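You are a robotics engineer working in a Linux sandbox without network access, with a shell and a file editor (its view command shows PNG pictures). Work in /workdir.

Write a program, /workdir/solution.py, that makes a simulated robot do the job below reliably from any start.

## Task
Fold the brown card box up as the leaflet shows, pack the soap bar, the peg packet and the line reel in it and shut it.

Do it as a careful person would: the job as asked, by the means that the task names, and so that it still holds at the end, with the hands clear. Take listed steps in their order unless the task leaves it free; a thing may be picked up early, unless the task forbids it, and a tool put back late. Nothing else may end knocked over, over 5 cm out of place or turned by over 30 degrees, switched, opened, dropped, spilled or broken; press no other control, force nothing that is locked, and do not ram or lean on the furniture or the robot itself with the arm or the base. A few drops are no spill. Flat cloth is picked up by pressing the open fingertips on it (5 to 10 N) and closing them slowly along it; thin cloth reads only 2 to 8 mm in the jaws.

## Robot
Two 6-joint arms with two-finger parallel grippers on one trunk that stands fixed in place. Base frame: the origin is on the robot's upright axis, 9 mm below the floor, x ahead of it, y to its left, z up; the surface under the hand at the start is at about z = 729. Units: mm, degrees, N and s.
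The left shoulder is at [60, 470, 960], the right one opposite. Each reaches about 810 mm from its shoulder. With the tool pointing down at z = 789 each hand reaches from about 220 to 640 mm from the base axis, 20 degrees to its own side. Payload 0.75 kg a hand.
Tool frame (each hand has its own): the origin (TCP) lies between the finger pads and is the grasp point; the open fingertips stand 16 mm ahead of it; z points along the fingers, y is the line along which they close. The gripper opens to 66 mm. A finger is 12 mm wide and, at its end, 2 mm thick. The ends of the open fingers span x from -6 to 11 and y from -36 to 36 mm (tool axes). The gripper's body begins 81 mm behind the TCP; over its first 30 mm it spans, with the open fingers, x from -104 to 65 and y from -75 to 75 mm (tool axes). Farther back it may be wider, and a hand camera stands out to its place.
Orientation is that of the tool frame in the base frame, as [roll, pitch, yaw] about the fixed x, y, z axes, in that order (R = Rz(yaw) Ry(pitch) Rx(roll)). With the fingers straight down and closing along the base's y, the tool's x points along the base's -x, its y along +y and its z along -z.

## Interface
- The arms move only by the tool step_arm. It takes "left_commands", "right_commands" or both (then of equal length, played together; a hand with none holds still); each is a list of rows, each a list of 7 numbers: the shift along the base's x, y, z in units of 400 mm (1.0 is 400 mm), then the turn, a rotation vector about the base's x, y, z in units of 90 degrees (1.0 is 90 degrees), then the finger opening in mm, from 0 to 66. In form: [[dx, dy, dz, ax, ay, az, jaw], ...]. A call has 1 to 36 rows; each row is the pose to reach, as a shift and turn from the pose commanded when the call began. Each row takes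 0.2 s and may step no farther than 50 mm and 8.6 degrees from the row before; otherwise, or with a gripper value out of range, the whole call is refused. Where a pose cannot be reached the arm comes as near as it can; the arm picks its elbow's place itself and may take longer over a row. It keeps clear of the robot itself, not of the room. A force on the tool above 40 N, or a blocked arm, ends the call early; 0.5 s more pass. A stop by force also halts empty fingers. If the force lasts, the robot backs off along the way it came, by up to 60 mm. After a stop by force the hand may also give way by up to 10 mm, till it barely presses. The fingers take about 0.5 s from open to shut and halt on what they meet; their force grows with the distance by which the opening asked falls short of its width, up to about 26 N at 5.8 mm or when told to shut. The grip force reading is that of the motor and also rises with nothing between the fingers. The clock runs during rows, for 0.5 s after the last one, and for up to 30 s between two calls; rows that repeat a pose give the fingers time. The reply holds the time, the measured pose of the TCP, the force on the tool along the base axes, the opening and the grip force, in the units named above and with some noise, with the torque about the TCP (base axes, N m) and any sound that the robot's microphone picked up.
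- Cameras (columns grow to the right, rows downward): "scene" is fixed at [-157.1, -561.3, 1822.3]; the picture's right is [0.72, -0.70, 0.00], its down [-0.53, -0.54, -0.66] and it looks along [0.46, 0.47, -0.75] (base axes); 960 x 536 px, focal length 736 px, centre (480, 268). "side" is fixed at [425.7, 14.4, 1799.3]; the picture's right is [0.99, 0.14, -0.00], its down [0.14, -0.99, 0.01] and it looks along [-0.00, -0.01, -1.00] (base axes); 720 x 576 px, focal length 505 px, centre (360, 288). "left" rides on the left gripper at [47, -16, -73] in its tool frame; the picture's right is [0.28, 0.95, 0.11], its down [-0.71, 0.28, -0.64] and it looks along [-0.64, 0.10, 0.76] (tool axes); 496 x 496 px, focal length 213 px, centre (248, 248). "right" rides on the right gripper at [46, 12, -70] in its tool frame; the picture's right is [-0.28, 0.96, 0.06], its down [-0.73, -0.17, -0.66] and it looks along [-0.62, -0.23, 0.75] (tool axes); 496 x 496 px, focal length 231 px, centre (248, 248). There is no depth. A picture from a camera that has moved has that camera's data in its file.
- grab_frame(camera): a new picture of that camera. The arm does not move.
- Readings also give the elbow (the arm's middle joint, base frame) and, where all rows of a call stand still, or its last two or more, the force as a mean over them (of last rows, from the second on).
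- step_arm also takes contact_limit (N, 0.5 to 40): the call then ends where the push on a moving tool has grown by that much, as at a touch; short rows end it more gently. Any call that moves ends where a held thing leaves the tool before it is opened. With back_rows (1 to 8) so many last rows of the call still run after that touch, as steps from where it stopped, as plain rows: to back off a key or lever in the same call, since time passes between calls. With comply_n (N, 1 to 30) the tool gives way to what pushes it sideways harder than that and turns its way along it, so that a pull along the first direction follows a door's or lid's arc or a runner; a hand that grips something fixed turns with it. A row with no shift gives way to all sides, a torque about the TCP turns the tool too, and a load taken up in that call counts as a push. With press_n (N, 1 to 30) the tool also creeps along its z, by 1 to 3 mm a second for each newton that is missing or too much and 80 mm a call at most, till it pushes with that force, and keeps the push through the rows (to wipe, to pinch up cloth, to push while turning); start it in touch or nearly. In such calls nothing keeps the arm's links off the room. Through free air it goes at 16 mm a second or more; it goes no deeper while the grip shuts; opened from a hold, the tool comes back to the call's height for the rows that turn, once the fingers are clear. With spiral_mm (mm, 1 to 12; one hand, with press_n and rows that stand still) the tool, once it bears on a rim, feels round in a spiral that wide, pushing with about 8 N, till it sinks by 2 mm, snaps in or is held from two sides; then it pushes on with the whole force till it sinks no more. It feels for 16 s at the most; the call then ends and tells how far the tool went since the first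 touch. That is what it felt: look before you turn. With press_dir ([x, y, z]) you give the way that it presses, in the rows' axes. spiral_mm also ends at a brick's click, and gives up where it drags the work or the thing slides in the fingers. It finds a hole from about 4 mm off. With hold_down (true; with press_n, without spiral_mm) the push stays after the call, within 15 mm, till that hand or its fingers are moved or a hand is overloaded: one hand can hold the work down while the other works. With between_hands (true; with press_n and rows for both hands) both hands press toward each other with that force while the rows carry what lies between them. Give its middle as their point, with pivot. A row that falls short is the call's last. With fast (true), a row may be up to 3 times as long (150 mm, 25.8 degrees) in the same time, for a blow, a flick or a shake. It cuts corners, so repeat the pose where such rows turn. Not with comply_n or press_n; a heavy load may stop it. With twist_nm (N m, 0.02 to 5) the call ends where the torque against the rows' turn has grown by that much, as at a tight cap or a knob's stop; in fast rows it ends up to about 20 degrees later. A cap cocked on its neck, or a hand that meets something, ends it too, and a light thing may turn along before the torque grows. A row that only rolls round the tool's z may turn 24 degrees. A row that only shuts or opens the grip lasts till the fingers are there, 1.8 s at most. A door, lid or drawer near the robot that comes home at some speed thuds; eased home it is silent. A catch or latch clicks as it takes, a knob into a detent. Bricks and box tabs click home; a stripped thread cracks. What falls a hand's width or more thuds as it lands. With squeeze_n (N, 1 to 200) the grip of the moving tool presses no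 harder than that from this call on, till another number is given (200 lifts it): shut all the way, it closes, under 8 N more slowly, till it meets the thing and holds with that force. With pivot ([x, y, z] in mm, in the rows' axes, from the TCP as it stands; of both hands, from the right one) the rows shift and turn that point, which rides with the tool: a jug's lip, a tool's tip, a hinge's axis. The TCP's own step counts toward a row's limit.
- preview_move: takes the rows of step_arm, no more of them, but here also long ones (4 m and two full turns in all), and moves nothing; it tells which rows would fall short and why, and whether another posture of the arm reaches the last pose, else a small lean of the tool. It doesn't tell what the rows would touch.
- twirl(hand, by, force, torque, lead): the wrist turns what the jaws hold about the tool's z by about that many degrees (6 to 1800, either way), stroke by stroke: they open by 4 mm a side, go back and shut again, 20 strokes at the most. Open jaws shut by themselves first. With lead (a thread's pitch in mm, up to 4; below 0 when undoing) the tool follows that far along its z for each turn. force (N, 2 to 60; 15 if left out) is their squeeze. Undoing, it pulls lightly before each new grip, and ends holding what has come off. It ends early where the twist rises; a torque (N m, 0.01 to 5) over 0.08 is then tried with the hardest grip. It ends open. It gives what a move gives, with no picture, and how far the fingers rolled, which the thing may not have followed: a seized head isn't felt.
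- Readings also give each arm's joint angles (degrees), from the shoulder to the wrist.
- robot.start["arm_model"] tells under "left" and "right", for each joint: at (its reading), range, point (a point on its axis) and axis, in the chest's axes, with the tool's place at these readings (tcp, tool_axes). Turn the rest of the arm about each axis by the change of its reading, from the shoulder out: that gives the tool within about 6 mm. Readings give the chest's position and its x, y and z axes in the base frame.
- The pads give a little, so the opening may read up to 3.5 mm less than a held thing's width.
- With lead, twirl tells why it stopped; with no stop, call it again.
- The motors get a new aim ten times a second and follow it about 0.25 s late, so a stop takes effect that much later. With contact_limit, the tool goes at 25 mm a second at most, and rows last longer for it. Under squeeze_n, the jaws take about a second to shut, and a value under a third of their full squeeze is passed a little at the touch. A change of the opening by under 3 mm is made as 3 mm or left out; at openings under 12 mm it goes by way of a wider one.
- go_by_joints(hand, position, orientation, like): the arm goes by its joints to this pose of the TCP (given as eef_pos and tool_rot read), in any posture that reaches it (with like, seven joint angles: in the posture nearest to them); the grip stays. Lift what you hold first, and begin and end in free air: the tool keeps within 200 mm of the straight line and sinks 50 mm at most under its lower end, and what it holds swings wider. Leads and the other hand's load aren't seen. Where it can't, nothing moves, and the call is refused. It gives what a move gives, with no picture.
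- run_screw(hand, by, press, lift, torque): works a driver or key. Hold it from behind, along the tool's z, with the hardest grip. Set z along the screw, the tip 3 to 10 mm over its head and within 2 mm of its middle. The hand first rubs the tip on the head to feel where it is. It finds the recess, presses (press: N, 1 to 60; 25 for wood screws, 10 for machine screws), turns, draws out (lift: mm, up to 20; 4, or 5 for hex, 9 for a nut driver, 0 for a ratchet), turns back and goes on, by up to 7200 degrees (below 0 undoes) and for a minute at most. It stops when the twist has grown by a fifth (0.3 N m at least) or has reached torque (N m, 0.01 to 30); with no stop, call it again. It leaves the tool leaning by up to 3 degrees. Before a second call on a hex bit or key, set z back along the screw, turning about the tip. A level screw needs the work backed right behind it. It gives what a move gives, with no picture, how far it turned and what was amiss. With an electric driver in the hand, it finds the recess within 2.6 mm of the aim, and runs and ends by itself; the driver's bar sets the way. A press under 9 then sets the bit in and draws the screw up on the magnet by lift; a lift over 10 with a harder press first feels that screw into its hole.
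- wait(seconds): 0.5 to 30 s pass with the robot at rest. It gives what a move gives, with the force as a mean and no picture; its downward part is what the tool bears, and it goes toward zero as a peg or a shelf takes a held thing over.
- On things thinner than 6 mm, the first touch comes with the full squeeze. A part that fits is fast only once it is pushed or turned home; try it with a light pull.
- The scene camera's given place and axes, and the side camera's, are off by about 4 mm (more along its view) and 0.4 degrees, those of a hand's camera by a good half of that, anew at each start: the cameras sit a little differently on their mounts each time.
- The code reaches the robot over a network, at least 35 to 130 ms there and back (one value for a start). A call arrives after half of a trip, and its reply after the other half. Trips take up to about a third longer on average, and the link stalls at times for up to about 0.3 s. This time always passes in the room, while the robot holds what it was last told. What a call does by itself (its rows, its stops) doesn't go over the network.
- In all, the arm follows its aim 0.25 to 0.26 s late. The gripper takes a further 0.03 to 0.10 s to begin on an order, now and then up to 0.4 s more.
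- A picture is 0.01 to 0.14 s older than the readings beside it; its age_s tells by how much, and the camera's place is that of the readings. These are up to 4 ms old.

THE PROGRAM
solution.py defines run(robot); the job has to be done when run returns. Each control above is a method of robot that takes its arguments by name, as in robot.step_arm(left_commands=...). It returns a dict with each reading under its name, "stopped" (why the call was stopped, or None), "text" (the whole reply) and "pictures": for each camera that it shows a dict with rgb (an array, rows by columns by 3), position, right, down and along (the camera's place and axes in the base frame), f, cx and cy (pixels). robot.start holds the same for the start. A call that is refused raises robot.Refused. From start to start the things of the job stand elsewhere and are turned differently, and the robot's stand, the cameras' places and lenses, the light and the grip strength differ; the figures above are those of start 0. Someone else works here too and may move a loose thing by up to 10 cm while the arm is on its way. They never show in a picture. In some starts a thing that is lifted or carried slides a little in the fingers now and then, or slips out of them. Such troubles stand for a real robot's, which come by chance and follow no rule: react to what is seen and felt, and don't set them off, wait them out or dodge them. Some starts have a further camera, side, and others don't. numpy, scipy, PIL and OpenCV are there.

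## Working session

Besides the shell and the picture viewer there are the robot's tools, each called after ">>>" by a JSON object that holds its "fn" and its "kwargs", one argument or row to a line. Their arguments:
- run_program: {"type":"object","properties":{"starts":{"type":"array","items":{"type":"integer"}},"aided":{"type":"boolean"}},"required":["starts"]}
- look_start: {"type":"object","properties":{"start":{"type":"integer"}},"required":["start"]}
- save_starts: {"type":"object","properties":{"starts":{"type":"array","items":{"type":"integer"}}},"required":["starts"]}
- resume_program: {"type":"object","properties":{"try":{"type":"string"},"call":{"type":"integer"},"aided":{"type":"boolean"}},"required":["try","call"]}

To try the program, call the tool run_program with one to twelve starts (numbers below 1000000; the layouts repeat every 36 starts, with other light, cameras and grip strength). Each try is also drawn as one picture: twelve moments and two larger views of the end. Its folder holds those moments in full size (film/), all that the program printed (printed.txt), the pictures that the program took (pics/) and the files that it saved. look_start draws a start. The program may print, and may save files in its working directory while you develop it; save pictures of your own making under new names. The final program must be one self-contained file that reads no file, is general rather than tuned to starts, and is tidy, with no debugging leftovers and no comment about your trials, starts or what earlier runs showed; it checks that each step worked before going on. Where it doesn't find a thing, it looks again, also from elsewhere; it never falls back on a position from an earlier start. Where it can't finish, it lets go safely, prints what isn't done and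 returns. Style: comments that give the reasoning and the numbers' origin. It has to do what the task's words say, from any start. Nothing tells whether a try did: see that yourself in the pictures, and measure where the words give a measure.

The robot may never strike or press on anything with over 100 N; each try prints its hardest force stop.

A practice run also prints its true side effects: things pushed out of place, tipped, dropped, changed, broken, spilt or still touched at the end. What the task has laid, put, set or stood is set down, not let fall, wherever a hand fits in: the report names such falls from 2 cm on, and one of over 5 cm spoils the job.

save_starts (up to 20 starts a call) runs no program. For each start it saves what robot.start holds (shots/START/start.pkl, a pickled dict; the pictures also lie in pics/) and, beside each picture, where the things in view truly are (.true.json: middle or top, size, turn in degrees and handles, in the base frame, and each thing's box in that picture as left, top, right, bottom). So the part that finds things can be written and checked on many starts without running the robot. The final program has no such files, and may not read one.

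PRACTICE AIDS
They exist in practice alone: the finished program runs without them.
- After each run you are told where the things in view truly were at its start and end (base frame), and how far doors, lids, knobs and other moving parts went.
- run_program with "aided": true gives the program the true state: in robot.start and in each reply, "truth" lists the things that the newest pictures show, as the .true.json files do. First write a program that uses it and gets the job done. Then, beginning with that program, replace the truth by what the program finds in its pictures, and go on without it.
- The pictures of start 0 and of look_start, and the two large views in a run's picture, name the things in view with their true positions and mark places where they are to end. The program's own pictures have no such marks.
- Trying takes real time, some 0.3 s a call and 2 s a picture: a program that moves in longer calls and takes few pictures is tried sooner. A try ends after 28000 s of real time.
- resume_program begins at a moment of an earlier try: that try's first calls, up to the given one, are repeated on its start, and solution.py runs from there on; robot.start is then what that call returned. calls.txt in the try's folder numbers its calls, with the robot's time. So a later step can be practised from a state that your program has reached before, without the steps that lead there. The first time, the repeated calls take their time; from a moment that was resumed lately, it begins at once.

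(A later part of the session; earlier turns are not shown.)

```bash
cd /workdir && cat src/a_base.py src/b_arm.py && cat dev.py && cat x/j1.py build.sh ed.py lg.sh
```

```text
import re

import cv2
import numpy as np
from scipy import ndimage
from scipy.spatial.transform import Rotation

HANDS = ("left", "right")
X, Y, Z = np.eye(3)


class Failed(Exception):
    """A step could not be done; the text says which."""


# ---------------------------------------------------------------- poses

def unit(v):
    v = np.asarray(v, float)
    return v / np.linalg.norm(v, axis=-1, keepdims=True)


def rot(v):
    """Rotation matrix of a rotation vector (radians)."""
    a = float(np.sqrt(v[0] ** 2 + v[1] ** 2 + v[2] ** 2))
    if a < 1e-12:
        return np.eye(3)
    x, y, z = v[0] / a, v[1] / a, v[2] / a
    k = np.array([[0, -z, y], [z, 0, -x], [-y, x, 0]])
    return np.eye(3) + np.sin(a) * k + (1 - np.cos(a)) * k @ k


def turn(axis, degrees):
    return rot(np.asarray(axis, float) * np.radians(degrees))


def rotvec(r):
    v = 0.5 * np.array([r[2, 1] - r[1, 2], r[0, 2] - r[2, 0], r[1, 0] - r[0, 1]])
    sin, cos = np.sqrt(v @ v), (r[0, 0] + r[1, 1] + r[2, 2] - 1) / 2
    if cos < -0.99:
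        return Rotation.from_matrix(r[:3, :3]).as_rotvec()
    return v * (np.arctan2(sin, cos) / sin if sin > 1e-12 else 1)


def pose(p=(0, 0, 0), r=None):
    t = np.eye(4)
    t[:3, 3] = p
    if r is not None:
        t[:3, :3] = r
    return t


def inverse(t):
    return pose(-t[:3, :3].T @ t[:3, 3], t[:3, :3].T)


def apply(t, points):
    return np.asarray(points, float) @ t[:3, :3].T + t[:3, 3]


def about(point, axis, degrees):
    """The motion that turns things about a line."""
    r = turn(axis, degrees)
    return pose(point - r @ point, r)


def gap(a, b):
    """Shift and rotation vector that lead from pose a to pose b."""
    return b[:3, 3] - a[:3, 3], rotvec(b[:3, :3] @ a[:3, :3].T)


def blend(a, b, f):
    shift, spin = gap(a, b)
    return pose(a[:3, 3] + f * shift, rot(f * spin) @ a[:3, :3])


def heading(v):
    return np.degrees(np.arctan2(v[1], v[0]))


def wrap(degrees, period=360):
    return (degrees + period / 2) % period - period / 2


# ---------------------------------------------------------------- arms

TIP = np.array([3.5, 0, 16])
JOINTS = [0, 1, 3, 4, 5, 6]     # the third of the seven readings is a dummy
BAND = np.array([0.15, 0.65, 0.33, 0.15, 0.17, 0.2])
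STICK = np.array([0.08, 0.25, 0.2, 0.3, 0.3, 0.3])
SAG = np.array([0.16, 0.16, 0.1, 0.47, 0.56, 1.16])


class Arm:
    def __init__(self, start, hand):
        self.hand = hand
        model = start["arm_model"][hand]
        chest = pose(start["chest position"], np.array(start["chest axes"]).T)
        self.at = np.array(model["at"])[JOINTS]
        self.limits = np.array(model["range"])[JOINTS].T + [[3], [-3]]
        self.points = apply(chest, np.array(model["point"])[JOINTS])
        self.axes = unit(np.array(model["axis"])[JOINTS] @ chest[:3, :3].T)
        u, _, v = np.linalg.svd(np.array(model["tool_axes"]).T)
        self.tool = chest @ pose(model["tcp"], u @ v)
        self.shoulder = self.points[1]
        self.error = np.zeros(6)
        self.jaw = 66.0
        self.push, self.load = np.zeros(3), np.zeros(3)
        self.read(start)
        self.lead = 0.18 * SAG * self.loads(self.q)
        self.command = self.order(self.q, self.lead)
        self.aim = self.q.copy()

    def chain(self, q):
        t, axes, points = np.eye(4), [], []
        for axis, point, angle in zip(self.axes, self.points, q - self.at):
            t = t @ about(point, axis, angle)
            axes.append(t[:3, :3] @ axis)
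            points.append(t[:3, :3] @ point + t[:3, 3])
        return t @ self.tool, np.array(axes), np.array(points)

    def solve(self, goal, q):
        q = np.array(q, float)
        for _ in range(40):
            t, axes, points = self.chain(q)
            shift, spin = gap(t, goal)
            miss = np.r_[shift, 200 * spin]
            if miss @ miss < 1e-3:
                break
            jac = np.c_[np.cross(axes, t[:3, 3] - points), 200 * axes].T
            step = np.degrees(np.linalg.solve(jac.T @ jac + 25 * np.eye(6), jac.T @ miss))
            q = np.clip(q + step * min(1, 20 / abs(step).max()), *self.limits)
        return q, np.sqrt(miss @ miss)

    def read(self, reply):
        h = self.hand
        self.reading = pose(reply[h + "_eef_pos"], Rotation.from_euler("xyz", reply[h + "_tool_rot"], degrees=True).as_matrix())
        self.q = np.array(reply[h + "_joint angles"])[JOINTS]
        t, axes, points = self.chain(self.q)
        shift, spin = gap(t, self.reading)
        jac = np.c_[np.cross(axes, t[:3, 3] - points), 60 * axes].T
        self.q += np.degrees(np.linalg.solve(jac.T @ jac + 3600 * np.eye(6), jac.T @ np.r_[shift, 60 * spin]))
        self.opening, self.grip = reply[h + "_finger_gap"], reply[h + "_grasp_force"]
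        self.force = np.array(reply.get(h + "_mean force", reply[h + "_force"]))

    def loads(self, q):
        """Gravity's moment about each joint, in N m, for rough link weights."""
        t, axes, points = self.chain(q)
        out = np.zeros(6)
        for place, newtons, joints in ((points[2], 8, 2), (points[4], 5, 3), (apply(t, [-10, 0, -110]), 8, 6)):
            arm = place - points[:joints]
            out[:joints] += newtons * (arm[:, 0] * axes[:joints, 1] - arm[:, 1] * axes[:joints, 0]) / 1000
        return out

    def true(self, q=None):
        q = self.q if q is None else q
        return self.chain(q + self.error)[0]

    def joints_for(self, goal, q):
        real, miss = self.solve(goal, q + self.error)
        return real - self.error, miss

    def posture(self, goal):
        """Joint angles for a pose, with the wrist bent downward."""
        waist = self.axes[0, 2] * heading(goal[:3, 3] - 180 * goal[:3, 2] - self.shoulder)
        q = np.array([waist, 30, 90, 0, 55, 0.0])
        q[5] = np.clip(np.degrees(gap(self.chain(q)[0], goal)[1] @ self.chain(q)[1][5]), -165, 165)
        return self.joints_for(goal, q)

    def strain(self, goals, floor):
        """How awkward a run of poses is: near the joints' limits, a straight wrist or the deck."""
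        q, _ = self.posture(goals[0][0])
        worst = 0
        for goal, _ in goals:
            q, miss = self.joints_for(goal, q)
            hull = apply(self.chain(q)[0], HULL)
            room = min(np.maximum(hull[:, 0] - DECK_X, hull[:, 2] - DECK_Z).min(), apply(goal, HULL)[:, 2].min() - floor - 10)
            margin = np.minimum(q - self.limits[0], self.limits[1] - q).min()
            worst = max(worst, 100 * (miss > 1) + max(0, 12 - margin) + max(0, 30 - abs(q[4])) + 5 * max(0, 5 - room))
        return worst

    def order(self, q, lead):
        t, axes, points = self.chain(q)
        levers = np.cross(axes, apply(t, TIP) - points) / 1000
        lead = np.where(lead * (levers @ self.push) < -0.2, 0, lead)
        return self.chain(q + lead + SAG * (1.45 * levers @ (self.push + self.load) - self.loads(q)))[0]

    def insist(self, most):
        """Add to the push most of the force that the fingertip's lag tells of; tell the lag."""
        t, axes, points = self.chain(self.q)
        levers = np.cross(axes, apply(t, TIP) - points)
        give = levers.T @ (np.radians(1.45 * SAG)[:, None] * levers) / 1000
        lag = apply(self.chain(self.aim)[0], TIP) - apply(t, TIP)
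        self.load = self.load + 0.7 * np.linalg.solve(give + 0.2 * np.eye(3), lag)
        self.load *= min(1, most / (np.linalg.norm(self.load) + 1e-9))
        self.aim = self.q.copy()
        return np.linalg.norm(lag)

    def band(self, q):
        band = BAND.copy()
        band[1] += 0.07 * abs(self.loads(q)[1])
        return band


class Hands:
    def __init__(self, robot):
        self.robot = robot
        self.arms = {h: Arm(robot.start, h) for h in HANDS}
        self.left, self.right = self.arms["left"], self.arms["right"]
        self.reply, self.clicks, self.carrying = robot.start, 0, False

    def route(self, arm, goals, pace):
        """Joint angles and jaw openings, row by row, through a list of (pose, opening)."""
        q, jaw, rows = arm.aim, arm.jaw, []
        here = arm.true(q)
        for goal in goals:
            goal, opening = goal if isinstance(goal, tuple) else (goal, jaw)
            shift, spin = gap(here, goal)
            n = int(max(1, np.ceil(np.linalg.norm(shift) / pace - 0.05), np.ceil(np.degrees(np.linalg.norm(spin)) / min(7, 1.5 + pace / 3))))
            for i in range(1, n + 1):
                q, miss = arm.joints_for(blend(here, goal, i / n), q)
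                if miss > 3 and i == n:
                    raise Failed(f"the {arm.hand} arm does not reach {goal[:3, 3].round()} {q.round()}")
                rows.append((q, jaw + (opening - jaw) * i / n))
            here, jaw = goal, opening
        return rows

    def move(self, pace=30, free=HANDS, rest=1, options=None, **goals):
        routes = {h: self.route(self.arms[h], g if isinstance(g, list) else [g], pace) for h, g in goals.items()}
        return self.play(routes, free, rest, options)

    def travel(self, hand, goal, height):
        """Rise to a height, swing over by the joints and come down on the goal."""
        arm = self.arms[hand]
        here, (there, jaw) = arm.true(arm.aim), goal
        height = max(height, min(there[2, 3], here[2, 3] + 80))
        over = [pose(max(0, height - t[2, 3]) * Z) @ t for t in (here, there)]
        end, miss = arm.posture(there)
        if miss > 3:
            raise Failed(f"the {hand} arm does not reach {there[:3, 3].round()}")
        up, down = [arm.aim], [end]
        for path, low, high in ((up, here, over[0]), (down, there, over[1])):
            for f in np.linspace(0, 1, int((high[2, 3] - low[2, 3]) / 32) + 2)[1:]:
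                path.append(arm.joints_for(blend(low, high, f), path[-1])[0])
        first, last = up[-1], down.pop()
        n = int(max(abs(last - first).max() / 7.5, np.linalg.norm(gap(*over)[0]) / 40)) + 1
        rows = [(q, arm.jaw) for q in up[1:]] + [(q, jaw) for q in [*np.linspace(first, last, n + 1)[1:], *down[::-1]]]
        return self.play({hand: rows})

    def play(self, routes, free=HANDS, rest=1, options=None):
        n = max(len(r) for r in routes.values())
        state = {h: (self.arms[h].aim, self.arms[h].lead, self.arms[h].jaw) for h in routes}
        plan = {h: [] for h in routes}
        for i in range(n):
            new, pause = {}, False
            for h, route in routes.items():
                arm = self.arms[h]
                q0, lead0, _ = state[h]
                q, jaw = route[min(i, len(route) - 1)]
                band = arm.band(q)
                lead = np.clip(lead0 + 20 * (q - q0), -band, band)
                pause |= abs(lead - lead0)[1] > 1.0 and not arm.push.any()
                new[h] = (q, lead, jaw)
            for h in routes:
                q, lead, jaw = new[h]
                if pause:
                    plan[h].append((self.arms[h].order(state[h][0], lead), state[h][2]))
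                plan[h].append((self.arms[h].order(q, lead), jaw))
            state = new
        still = {h: (arm.command, arm.jaw) for h, arm in self.arms.items() if arm.push.any() or arm.load.any()}
        steps = [{**still, **dict(zip(plan, step))} for step in zip(*plan.values())]
        steps += steps[-1:] * rest
        for _ in range(20):
            done = self.send(steps, options or {})
            slipped = "left the tool" in (self.reply["stopped"] or "") and not self.carrying
            ramp = [{h: (blend(self.arms[h].command, t, f), jaw) for h, (t, jaw) in steps[done - 1].items()} for f in (0.25, 0.5, 0.75, 1)]
            steps = ramp * slipped + steps[done:]
            if not steps or self.reply["stopped"] and not slipped:
                break
        for h, arm in self.arms.items():
            arm.read(self.reply)
            if h in routes:
                arm.aim, arm.lead = state[h][:2]
                if self.reply["stopped"]:
                    arm.aim, arm.lead = arm.q.copy(), np.zeros(6)
                elif h in free:
                    band = arm.band(arm.q) + STICK
                    arm.lead = np.clip(arm.aim + arm.lead - arm.q, -band, band)
                    arm.aim = arm.q.copy()
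                    arm.command = arm.order(arm.aim, arm.lead)
        return self.reply["stopped"]


    def send(self, steps, options):
        """Play as many of the steps as one call holds; tell how many are done."""
        last = {h: self.arms[h].command for h in steps[0]}
        rows = []
        for i, step in enumerate(steps):
            gaps = [gap(last[h], t) for h, (t, _) in step.items()]
            parts = int(max(max(np.linalg.norm(s) / 49, np.degrees(np.linalg.norm(w)) / 8.4) for s, w in gaps)) + 1
            if rows and (len(rows) + parts > 36 or any(np.linalg.norm(gap(self.arms[h].command, t)[1]) > 2.8 for h, (t, _) in step.items())):
                break
            rows += [(i, {h: (blend(last[h], t, (k + 1) / parts), jaw) for h, (t, jaw) in step.items()}) for k in range(parts)]
            last = {h: t for h, (t, _) in step.items()}
        call = dict(options)
        for h in last:
            arm = self.arms[h]
            call[h + "_commands"] = [[*map(float, np.concatenate(gap(arm.command, row[h][0])) / np.repeat([400, np.pi / 2], 3)), float(row[h][1])] for _, row in rows]
            arm.command, arm.jaw = rows[-1][1][h]
        self.reply = self.robot.step_arm(**call)
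        self.clicks += self.reply["text"].count("click")
        if "short" in self.reply["text"] or self.reply["stopped"]:
            log("   MOVE", self.reply["t"], (self.reply["stopped"] or "")[11:75], re.findall(r"\(row.*short.*", self.reply["text"])[:1], len(rows), *[self.arms[h].command[:3, 3].round() for h in last])
        if not self.reply["stopped"]:
            return rows[-1][0] + 1
        number = re.search(r"row (\d+)", self.reply["stopped"])
        done, row = rows[min(len(rows), int(number[1])) - 1 if number else -1]
        for h, arm in self.arms.items():
            arm.read(self.reply)
            arm.command, arm.jaw = arm.reading, row[h][1] if h in row else arm.jaw
            try:
                self.robot.go_by_joints(hand=h, position=self.reply[h + "_eef_pos"], orientation=self.reply[h + "_tool_rot"], like=self.reply[h + "_joint angles"])
            except self.robot.Refused as why:
                log("   MOVE refused", h, why)
        return done + 1

import pickle
np.set_printoptions(precision=1,suppress=True,linewidth=200)
def log(*a):
    with open('log.txt','a') as f: print(*a,file=f)
def draw(view,panels,place=None,s=2,col=(0,255,255),img=None):
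    place=view.place if place is None else place
    im=cv2.resize(view.rgb,None,fx=s,fy=s,interpolation=cv2.INTER_CUBIC) if img is None else img
    e=Edges(view,place,panels,2)
    for p,sc in zip(e.pixel,e.score): cv2.circle(im,tuple(int(round(a)) for a in (p+.5)*s-.5),1,col if sc[1:4].max()>.3 else (255,0,0),-1)
    return im
OFFS={18:{'left':[-0.09,0.0,-0.1,0.5,0.29,2.3],'right':[0.09,0.15,-0.38,-0.18,0.47,-1.19]}}
NAMES={'front wall':'front','wall top':'top','inner wall':'inner','back wall':'back','lid':'lid','lid flap':'flap','left side':('side',-1),'right side':('side',1),'left lid wing':('wing',-1),'right lid wing':('wing',1),
 'left front ear':('ear',-1,-1),'right front ear':('ear',1,-1),'left back ear':('ear',-1,1),'right back ear':('ear',1,1)}
def short(n): return n if isinstance(n,str) else n[0][0]+''.join('+' if k>0 else '-' for k in n[1:])
MID={'base':(0,0),'front':(0,-114.8),'top':(0,-143.6),'inner':(0,-172),'back':(0,114.7),'lid':(0,224.4)}
for s_ in (-1,1):
    MID['side',s_]=(122.1*s_,0); MID['ear',s_,-1]=(122.1*s_,-115.1); MID['ear',s_,1]=(122.1*s_,114.2)
def true_state(truth,A):
    C={}
    for t in truth:
        n=t['name'].replace('brown card box ','')
        if n in NAMES: A[NAMES[n]]=t['now']; C[NAMES[n]]=t['centre']
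        if n=='brown card box': C['base']=t['centre']
    F=frames(A); ks=[k for k in C if k in MID and (CUT[k][0] in C or k=='base')]
    if len(ks)<3: return None,C
    p=np.array([apply(F[k],[*MID[k],0]) for k in ks]); q=np.array([C[k] for k in ks])
    r=Rotation.align_vectors(q-q.mean(0),p-p.mean(0))[0].as_matrix()
    if r[2,2]>np.cos(np.radians(.8)): r=turn(Z,heading(r[:,0]))
    return pose(q.mean(0)-r@p.mean(0),r),C
def tr(robot,label,cams=('side','scene'),A={}):
    T=[]
    for c in cams:
        r=robot.grab_frame(camera=c); T+=r['truth']
        from PIL import Image
        tr.n=getattr(tr,'n',0)+1; Image.fromarray(r['pictures'][c]['rgb']).save(f't{tr.n:03d}_{c}_{label}.png')
    B,C=true_state(T,A)
    log(getattr(robot,'n','')-len(cams),label,None if B is None else f'{B[:3,3]} yaw {heading(B[:3,0]):.1f} tilt {np.degrees(np.arccos(min(1,B[2,2]))):.0f}',' '.join(f'{short(n)}={A[n]:.1f}'+'?'*(n not in C) for n in PANELS if n in A and abs(A[n])>.6))
    return B,dict(A)
def hand(p,toward,across,at=(3.5,0,16)):
    z=unit(toward); y=unit(np.asarray(across,float)-z*(z@across)); R=np.array([np.cross(y,z),y,z]).T
    return pose(np.asarray(p,float)-R@at,R)
import time
class Dev(Folder):
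    cheat=True; verbose=True
    def note(s,*a): log('  #',*[short(k) if isinstance(k,tuple) and k in CUT else k for k in a])
    def truth(s):
        s.real=getattr(s,'real',{}); B,C=true_state(s.robot.seen,s.real); s.robot.seen=[]
        if B is not None:
            if not hasattr(s,'off'): s.off=s.box@inverse(B); log('  # off',(s.box-B)[:3,3],round(heading(s.off[:3,0]),2))
            B=s.off@B
        return B,C
    def dump(s,name,views,**k): pickle.dump(dict(views=[(v.camera,v.rgb,v.f,v.centre,v.place) for v in views],box=s.box,**k),open(name+'.pkl','wb'))
    def found(s,name,camera,f):
        t=[t for t in s.robot.seen if t['name']==name][-1:]; s.robot.seen=[]; p=f[1]
        e=[f"| err {p[:2,3]-t[0]['centre'][:2]-(s.off-np.eye(4))[:2]@p[:,3]} {wrap(heading(p[:3,0])-t[0]['yaw'],180):.0f} w{f[2]-t[0]['size'][1]:+.0f}"] if t and hasattr(s,'off') else []
        log(s.robot.n-1,f"t{s.hands.reply['t']:.0f}",name[:4],camera,f'fit {f[0]:.2f}',p[:2,3].round(),round(heading(p[:3,0])),*e)
    def survey(s):
        super().survey()
        if s.robot.seen: s.truth()
    def feel(s,c=None,n=None):
        a={}
        if n and s.verbose and not s.fake and 'truth' in s.robot.start: true_state(s.robot.grab_frame(camera=s.arm.hand)['truth'],a); s.robot.seen=[]
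        log('   ',st(s,c) if c else f'F {s.arm.force} o {s.arm.opening}',*[f'{short(k)}={a[k]:.0f}' for k in ([CUT[n][0]]*(n[0]=='ear')+[k for k in branch([n]) if k==n or k[0]!='ear']+[('ear',1,-1),('side',1)]*(n=='front') if n else []) if k in a],'clicks %d'%s.hands.clicks if n=='front' else '')
    def see(s,views,worked):
        if s.fake:
            s.support=.7
            for n in worked[:1]: s.angles[n]=min(s.angle(n)+(25 if n[0]!='ear' else 110),{'ear':85,'side':91,'wing':95}.get(n[0],80))
            return
        before=s.box.copy(),dict(s.angles); t=time.process_time(); err=None
        try: super().see(views,worked)
        except Failed as e: err=e
        t=time.process_time()-t
        head=f"{s.robot.n-len(views)} t{s.hands.reply['t']:.0f}/{time.time()-s.robot.t0:.0f} {'+'.join(map(short,worked[:1])) or 'pose'}"
        B,C=s.truth() if s.robot.seen else (None,{})
        pickle.dump(dict(views=[(v.camera,v.rgb,v.f,v.centre,v.place) for v in views],worked=worked,before=before,true=(B,dict(getattr(s,'real',{})),list(C)),got=(s.box,s.angles)),open(f'look{s.robot.n:04d}.pkl','wb'))
        if B is None:
            log(head,s.box[:2,3],f'{heading(s.box[:3,0]):.1f}',*[f'{short(n)}={a:.0f}' for n,a in s.angles.items() if n in worked or abs(a-before[1].get(n,0))>2],f'sup {s.support:.2f}')
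        else:
            E={n:s.angle(n)-s.real[n] for n in s.real if n in C}; d=s.amiss(B)
            bad=d>4 or any(abs(e)>8 for n,e in E.items() if n!='inner')
            log(head,B[:2,3],f'{heading(B[:3,0]):.1f}',*[f'{short(n)}={a:.0f}' for n,a in s.real.items() if n in worked or abs(a-before[1].get(n,0))>3],f'| err {d:.1f}',*[f'{short(n)}{e:+.0f}' for n,e in E.items() if abs(e)>2.5],f'sup {s.support:.2f} {t:.1f}s'+' BAD'*bool(bad))
            if bad and s.cheat: s.box,s.angles,err=pose([*B[:2,3],s.box[2,3]],turn(Z,heading(B[:3,0]))),{n:a for n,a in s.real.items() if n in s.angles or abs(a)>3},None
        s.robot.save()
        if err: raise err
class Tap:
    """robot wrapper: saves the program's state before each call, keyed by the last motion's time, for resume_program"""
    def __init__(s,robot): s.r=robot; s.start=robot.start; s.Refused=robot.Refused; s.J=None; s.last=None; s.n=0; s.seen=[]; s.t0=time.time()
    def save(s):
        if s.J is None or s.last is None or type(s.r).__name__=='Fake': return
        st=({h:dict(a.__dict__) for h,a in s.J.hands.arms.items()},{k:v for k,v in s.J.__dict__.items() if k not in ('robot','hands','arm','eyes') and not callable(v)},s.n,
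            {k:v for k,v in s.J.eyes.__dict__.items() if k not in ('robot','arms','first')} if hasattr(s.J,'eyes') else {})
        pickle.dump(st,open(key(s.last),'wb'))
    def __getattr__(s,n):
        def f(**k):
            s.n+=1; r=getattr(s.r,n)(**k)
            if 'left_eef_pos' in r: s.last=r
            if n=='grab_frame': s.seen+=r.get('truth',[])
            return r
        return f
def key(r): return '/workdir/state/'+'_'.join(f'{a:.1f}' for a in [r['t'],*r['left_eef_pos'],*r['right_eef_pos']])+'.pkl'
def dev(robot,i=18,cls=None):
    import glob
    robot=Tap(robot)
    if not robot.start.get('pictures'):
        robot.start=dict(robot.start,pictures={})
        for c in ('scene','side','left','right'):
            try: robot.start['pictures'].update(robot.r.grab_frame(camera=c)['pictures'])
            except robot.Refused: pass
    J=(cls or Dev)(robot); robot.J=J
    if robot.start['t']>1:
        me=np.array([robot.start['t'],*robot.start['left_eef_pos'],*robot.start['right_eef_pos']])
        f=min(glob.glob('/workdir/state/*'),key=lambda f:abs(np.array(f[15:-4].split('_'),float)-me)@[3,1,1,1,1,1,1])
        arms,job,robot.n,eyes=pickle.load(open(f,'rb')); log('resumed',f[15:-4],me)
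        for g in sorted(glob.glob('/workdir/runs/*/calls.txt'))[::-1]:
            k=[int(l.split()[0]) for l in open(g) if l.split()[1:4]==[f"{robot.start['t']:.1f}",'s','step_arm'] and abs(int(l.split()[0])-robot.n)<6]
            if k: robot.n=k[0]+len(robot.start['pictures']); break
        for h in HANDS: J.hands.arms[h].__dict__.update(arms[h],error=arms[h]['error'][:6])
        J.__dict__.update(job)
        if eyes: J.eyes.__dict__.update(eyes)
    play=J.hands.play
    def play2(*a,**k): r=play(*a,**k); robot.save(); return r
    J.hands.play=play2
    J.fake=type(robot.r).__name__=='Fake'
    return J

def run(robot):
    try: main(robot)
    except Failed as e: log('FAILED',e)
def ang(J,n):
    a={}; true_state(J.robot.grab_frame(camera='left' if n!='front' else 'scene')['truth'],a); return a.get(n) if n not in('top','front','inner') else ' '.join(f'{a[k]:.0f}' if k in a else '?' for k in['front','top','inner']+[('side',-1),('side',1),('ear',-1,-1),('ear',1,-1)]*(n=='front'))
def st(J,c):
    A=J.arm; t=apply(inverse(c.frame)@A.true(),[[c.corner,s*c.flip*A.opening/2,16] for s in (-1,1)])
    return f"in {t[0,1]:.1f},{t[0,2]:.1f} out {t[1,1]:.1f},{t[1,2]:.1f} ({heading(t[1,1:]):.1f}) P {A.push+A.load} F {A.force} o {A.opening} g {J.hands.reply[A.hand+'_grasp_force']}"
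def probe(J,c,name,tag=''):
    a={}; B,_=true_state(J.robot.grab_frame(camera=J.arm.hand)['truth'],a); J.robot.seen=[]
    d=0 if B is None else ((J.off@B)[:3,3]-J.box[:3,3])@c.frame[:3,1]
    t=J.tips(c); A=J.arm
    log(f"  {tag} lean {heading(t[1]-t[0]):.1f} flap",*[f'{a.get(n,np.nan):.1f}' for n in branch([name])[:2]],f"o {A.opening} g {J.hands.reply[A.hand+'_grasp_force']} in {t[0,0]-d:.1f},{t[0,1]:.1f} out {t[1,0]-d:.1f},{t[1,1]:.1f} d {d:.1f} F {A.force@c.frame[:3,1]:.0f},{A.force[2]:.0f}")
    return a.get(name,0)
def main(robot):
    J=dev(robot)
    if J.fake: t=robot.start['truth']; J.box=true_state(t,{})[0]; J.room,J.inland=chart(list(J.eyes.first.values()),J.box)
    else: J.survey()
    J.sides(); J.ears(); J.front(); J.lid()
#!/bin/bash
# build.sh [script]: library + (dev helpers + script) -> solution.py ; lib.py = library alone
cd /workdir; cat src/*.py > lib.py
if [ -n "$1" ]; then cat lib.py dev.py $1 > solution.py; else cp lib.py solution.py; fi
python3 -c "import ast;ast.parse(open('solution.py').read())"
"""tiny editing helpers: sub(file, old, new), method(file, name, text)"""
import re
def sub(f,a,b,n=1):
    f='/workdir/src/'+f if '/' not in f else f
    s=open(f).read(); assert s.count(a)>=1 and (n==0 or s.count(a)==n),(s.count(a),a); open(f,'w').write(s.replace(a,b))
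def method(f,name,text,indent='    '):
    f='/workdir/src/'+f if '/' not in f else f
    s=open(f).read(); m=re.search(r'^'+indent+r'def '+name+r'\(.*?(?=^'+indent+r'def |^\S|\Z)' if indent else r'^def '+name+r'\(.*?\n(?=^\S|\Z)',s,re.S|re.M); assert m,name
    tail=re.search(r'\n*$',m[0])[0]
    open(f,'w').write(s[:m.start()]+(text.strip('\n')+tail if text.strip() else '')+s[m.end():])
# lg.sh RUN START [pattern] [width]
sed -e 's/np.float[0-9]*//g; s/array//g; s/  */ /g; s/\[ /[/g; s/ \]/]/g; s/ sup 0\././; s/ [0-9.]*s$//; s/\/[0-9]* / /' runs/$1_start$2/log.txt | grep -E "${3:-.}" | cut -c1-${4:-150}
```

```bash
cd /workdir && sed -n 300,372p src/f_job.py; cat src/e_fold.py
```

```text
        now, side = self.angles.get(name, 0), 82
        cost = lambda way: self.strain([above(way, now, 40)] + [held(way, side, a) for a in np.linspace(now, top, 8)]) + abs(way[1]) / 10
        way = min([(flip, tilt) for flip in (1, -1) for tilt in (0, 15, 30)], key=cost)
        self.note(name, way, cost(way))
        self.travel(above(way, now, 40))
        self.move([held(way, stands, now, 40)], 10)
        self.move([held(way, stands, now)] * 3 + [held(way, side, a, load=a - now) for a in np.linspace(now, top, 22)], 20, True)
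        self.robot.wait(seconds=6)
        self.feel(None, name)
        rest = 0.6 * top + 2
        self.move([held(way, side, a, load=4 * (a - rest - 8)) for a in np.linspace(top, rest, 10)] + [held(way, 97, rest)] * 2 + [held(way, 97, rest, 20)] * 2 + [lifted(above(way, rest, 20), 12)], 20)
        self.look(name)

    def lack(self, box, rim, keep, foot):
        """By how much the box at a pose would come too near the other things, or miss the table under a point."""
        return max(0, keep - self.room[cells(apply(box, rim))].min()) + max(0, 15 - self.inland[cells(apply(box, [*foot, 0]))])

    def spot(self, x, y, yaw=0, keep=30, foot=(0, 0)):
        """The clear pose nearest to this one."""
        rim = apply(inverse(self.box), self.rim()[::3])

        def placed(option):
            return pose([x + option[0], y + option[1], self.box[2, 3]], turn(Z, yaw + option[2]))

        best = min(np.mgrid[0:41:10, -40:161:10, -9:16:3].reshape(3, -1).T, key=lambda option: abs(option) @ [1 / 5, 1 / 12, 1 / 2] + self.lack(placed(option), rim, keep, foot))
        self.note("spot", best + [x, y, yaw], round(self.lack(placed(best), rim, keep, foot), 1))
        return placed(best)

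    def beside_tray(self):
        """The clear pose at which the right arm works best at the front wall."""
        rim = apply(inverse(self.box), self.rim())
        rim = rim[rim[:, 2] < 16]

        def nearest(x, yaw):
            return min((pose([x, y, self.box[2, 3]], turn(Z, yaw)) for y in range(60, 260, 4)), key=lambda box: self.lack(box, rim, 11, (-45, 90)) + box[1, 3] / 20)

        def cost(box):
            ways = [Crease(box, {}, "front", -35, tilt, -1) for tilt in (0, 18)]
            strain = min(self.hands.right.strain([erecting(c, 50)] + rolling(c)[1::3], box[2, 3]) for c in ways)
            return strain + self.lack(box, rim, 11, (-45, 90)) + abs(heading(box[:3, 0]) - 5) / 10 + abs(box[0, 3] - 345) / 20

        best = min((nearest(x, yaw) for x in range(300, 361, 15) for yaw in range(-5, 36, 5)), key=cost)
        self.note("beside", best[:2, 3], round(heading(best[:3, 0])), round(cost(best)))
        return best

    def sides(self):
        for s in (-1, 1):
            name = ("side", s)
            place = self.spot(390 - 8 * s, 230, 12, foot=(-152, 0))
            if s < 0:
                self.drag(place, 14)
            elif self.amiss(place) > 20:
                self.shift(place, [("side", -1)])
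            self.lift(name, WALL)
            for most in (135, 154, 158, 162):
                if self.angle(name) < 86.5:
                    self.lay(name, WALL, most, hold=3 if most < 140 else 8)

    def ears(self):
        place = self.spot(400, 320, keep=45)
        for e in (1, -1):
            for s in (1, -1):
                for _ in range(3):
                    if self.angle(("ear", s, e)) < 76:
                        if self.amiss(place) > 30:
                            self.shift(place)
                        self.ear(s, e)
        for s in (-1, 1):
            self.shift(self.spot(380, 310), [("side", s)], 3)

    def front(self):
        self.fold("top", 56.5, 146, 79)
        for _ in range(6):
# ---------------------------------------------------------------- hand poses at a crease

DECK_X, DECK_Z = 186, 842
BLOCKS = np.array([[[-15, 15], [-75, 75], [-100, -75]], [[-115, -35], [-30, 30], [-145, -93]], [[30, 67], [-25, 25], [-97, -73]], [[-35, 35], [-35, 35], [-170, -100]]], float)
HULL = np.array([[x, y, z] for xs, ys, zs in BLOCKS for x in xs for y in ys for z in zs])


def polar(r, degrees, off=0.0):
    """A point r along a flap that stands at this angle and off to its outer side: (outward, up) from the crease."""
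    a = np.radians(degrees)
    return np.array([r * np.cos(a) + off * np.sin(a), r * np.sin(a) - off * np.cos(a)])


class Plane:
    """Hand poses in an upright plane."""

    def __init__(self, origin, out, flip=1, tilt=0.0, up=Z):
        self.frame = pose(origin, np.array([np.cross(out, up), out, up]).T)
        self.rest = turn(Y, tilt) @ np.diag([-flip, flip, -1.0])
        self.flip = flip
        self.corner = 3.7 - 4.7 * np.clip(self.rest[2, 0] * 20, -1, 1)

    def hand(self, point, lean, opening, tip=0, jaw=None):
        """The outer (1) or inner (-1) fingertip, or their middle, at a point; the hand leans inward."""
        r = turn(X, lean) @ self.rest
        t = self.frame @ pose([0, *point] - r @ [self.corner, tip * self.flip * opening / 2, 16], r)
        return t, float(np.clip(opening if jaw is None else jaw, 0, 66))

    def pinned(self, inset, lean, opening, jaw=None, up=0):
        """The inner fingertip on the card; as the hand leans, the tip rolls onto its 2 mm thick back."""
        return self.hand([-inset, 1 + up + 2.5 * np.sin(np.radians(max(0, lean)))], lean, opening, -1, jaw)


def erecting(c, wall, away=0):
    """The outer fingertip against the front wall, the inner one over the inner wall."""
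    return c.hand(polar(np.interp(wall, [72, 88], [47, 39]), wall, CARD / 2) + [away, 0], -40, 66, 1)


def rolling(c):
    """The outer fingertip keeps the front wall upright while the inner one turns the inner wall down."""
    goals = []
    for slope, r, lean in ((160, 32, -34), (175, 32, -26), (188, 34, -19), (200, 37, -13), (212, 41, -8), (224, 44, -4), (236, 46, -1), (246, 48, 1)):
        inner = polar(r, slope, CARD / 2) + [-6, 50.5]
        goals.append(c.hand(inner, lean, (1.5 - inner[0]) / np.cos(np.radians(lean)), -1))
    return goals


def Crease(box, angles, name, along=0.0, tilt=0.0, flip=1):
    """The plane across a crease."""
    parent, point, axis, _ = CUT[name]
    t = box @ frames(angles)[parent]
    return Plane(apply(t, np.array([*point, 0]) + along * abs(axis)), t[:3, :3] @ np.cross(Z, axis), flip, tilt, t[:3, 2])


def lifted(goal, by):
    return pose(by * Z) @ goal[0], goal[1]
```

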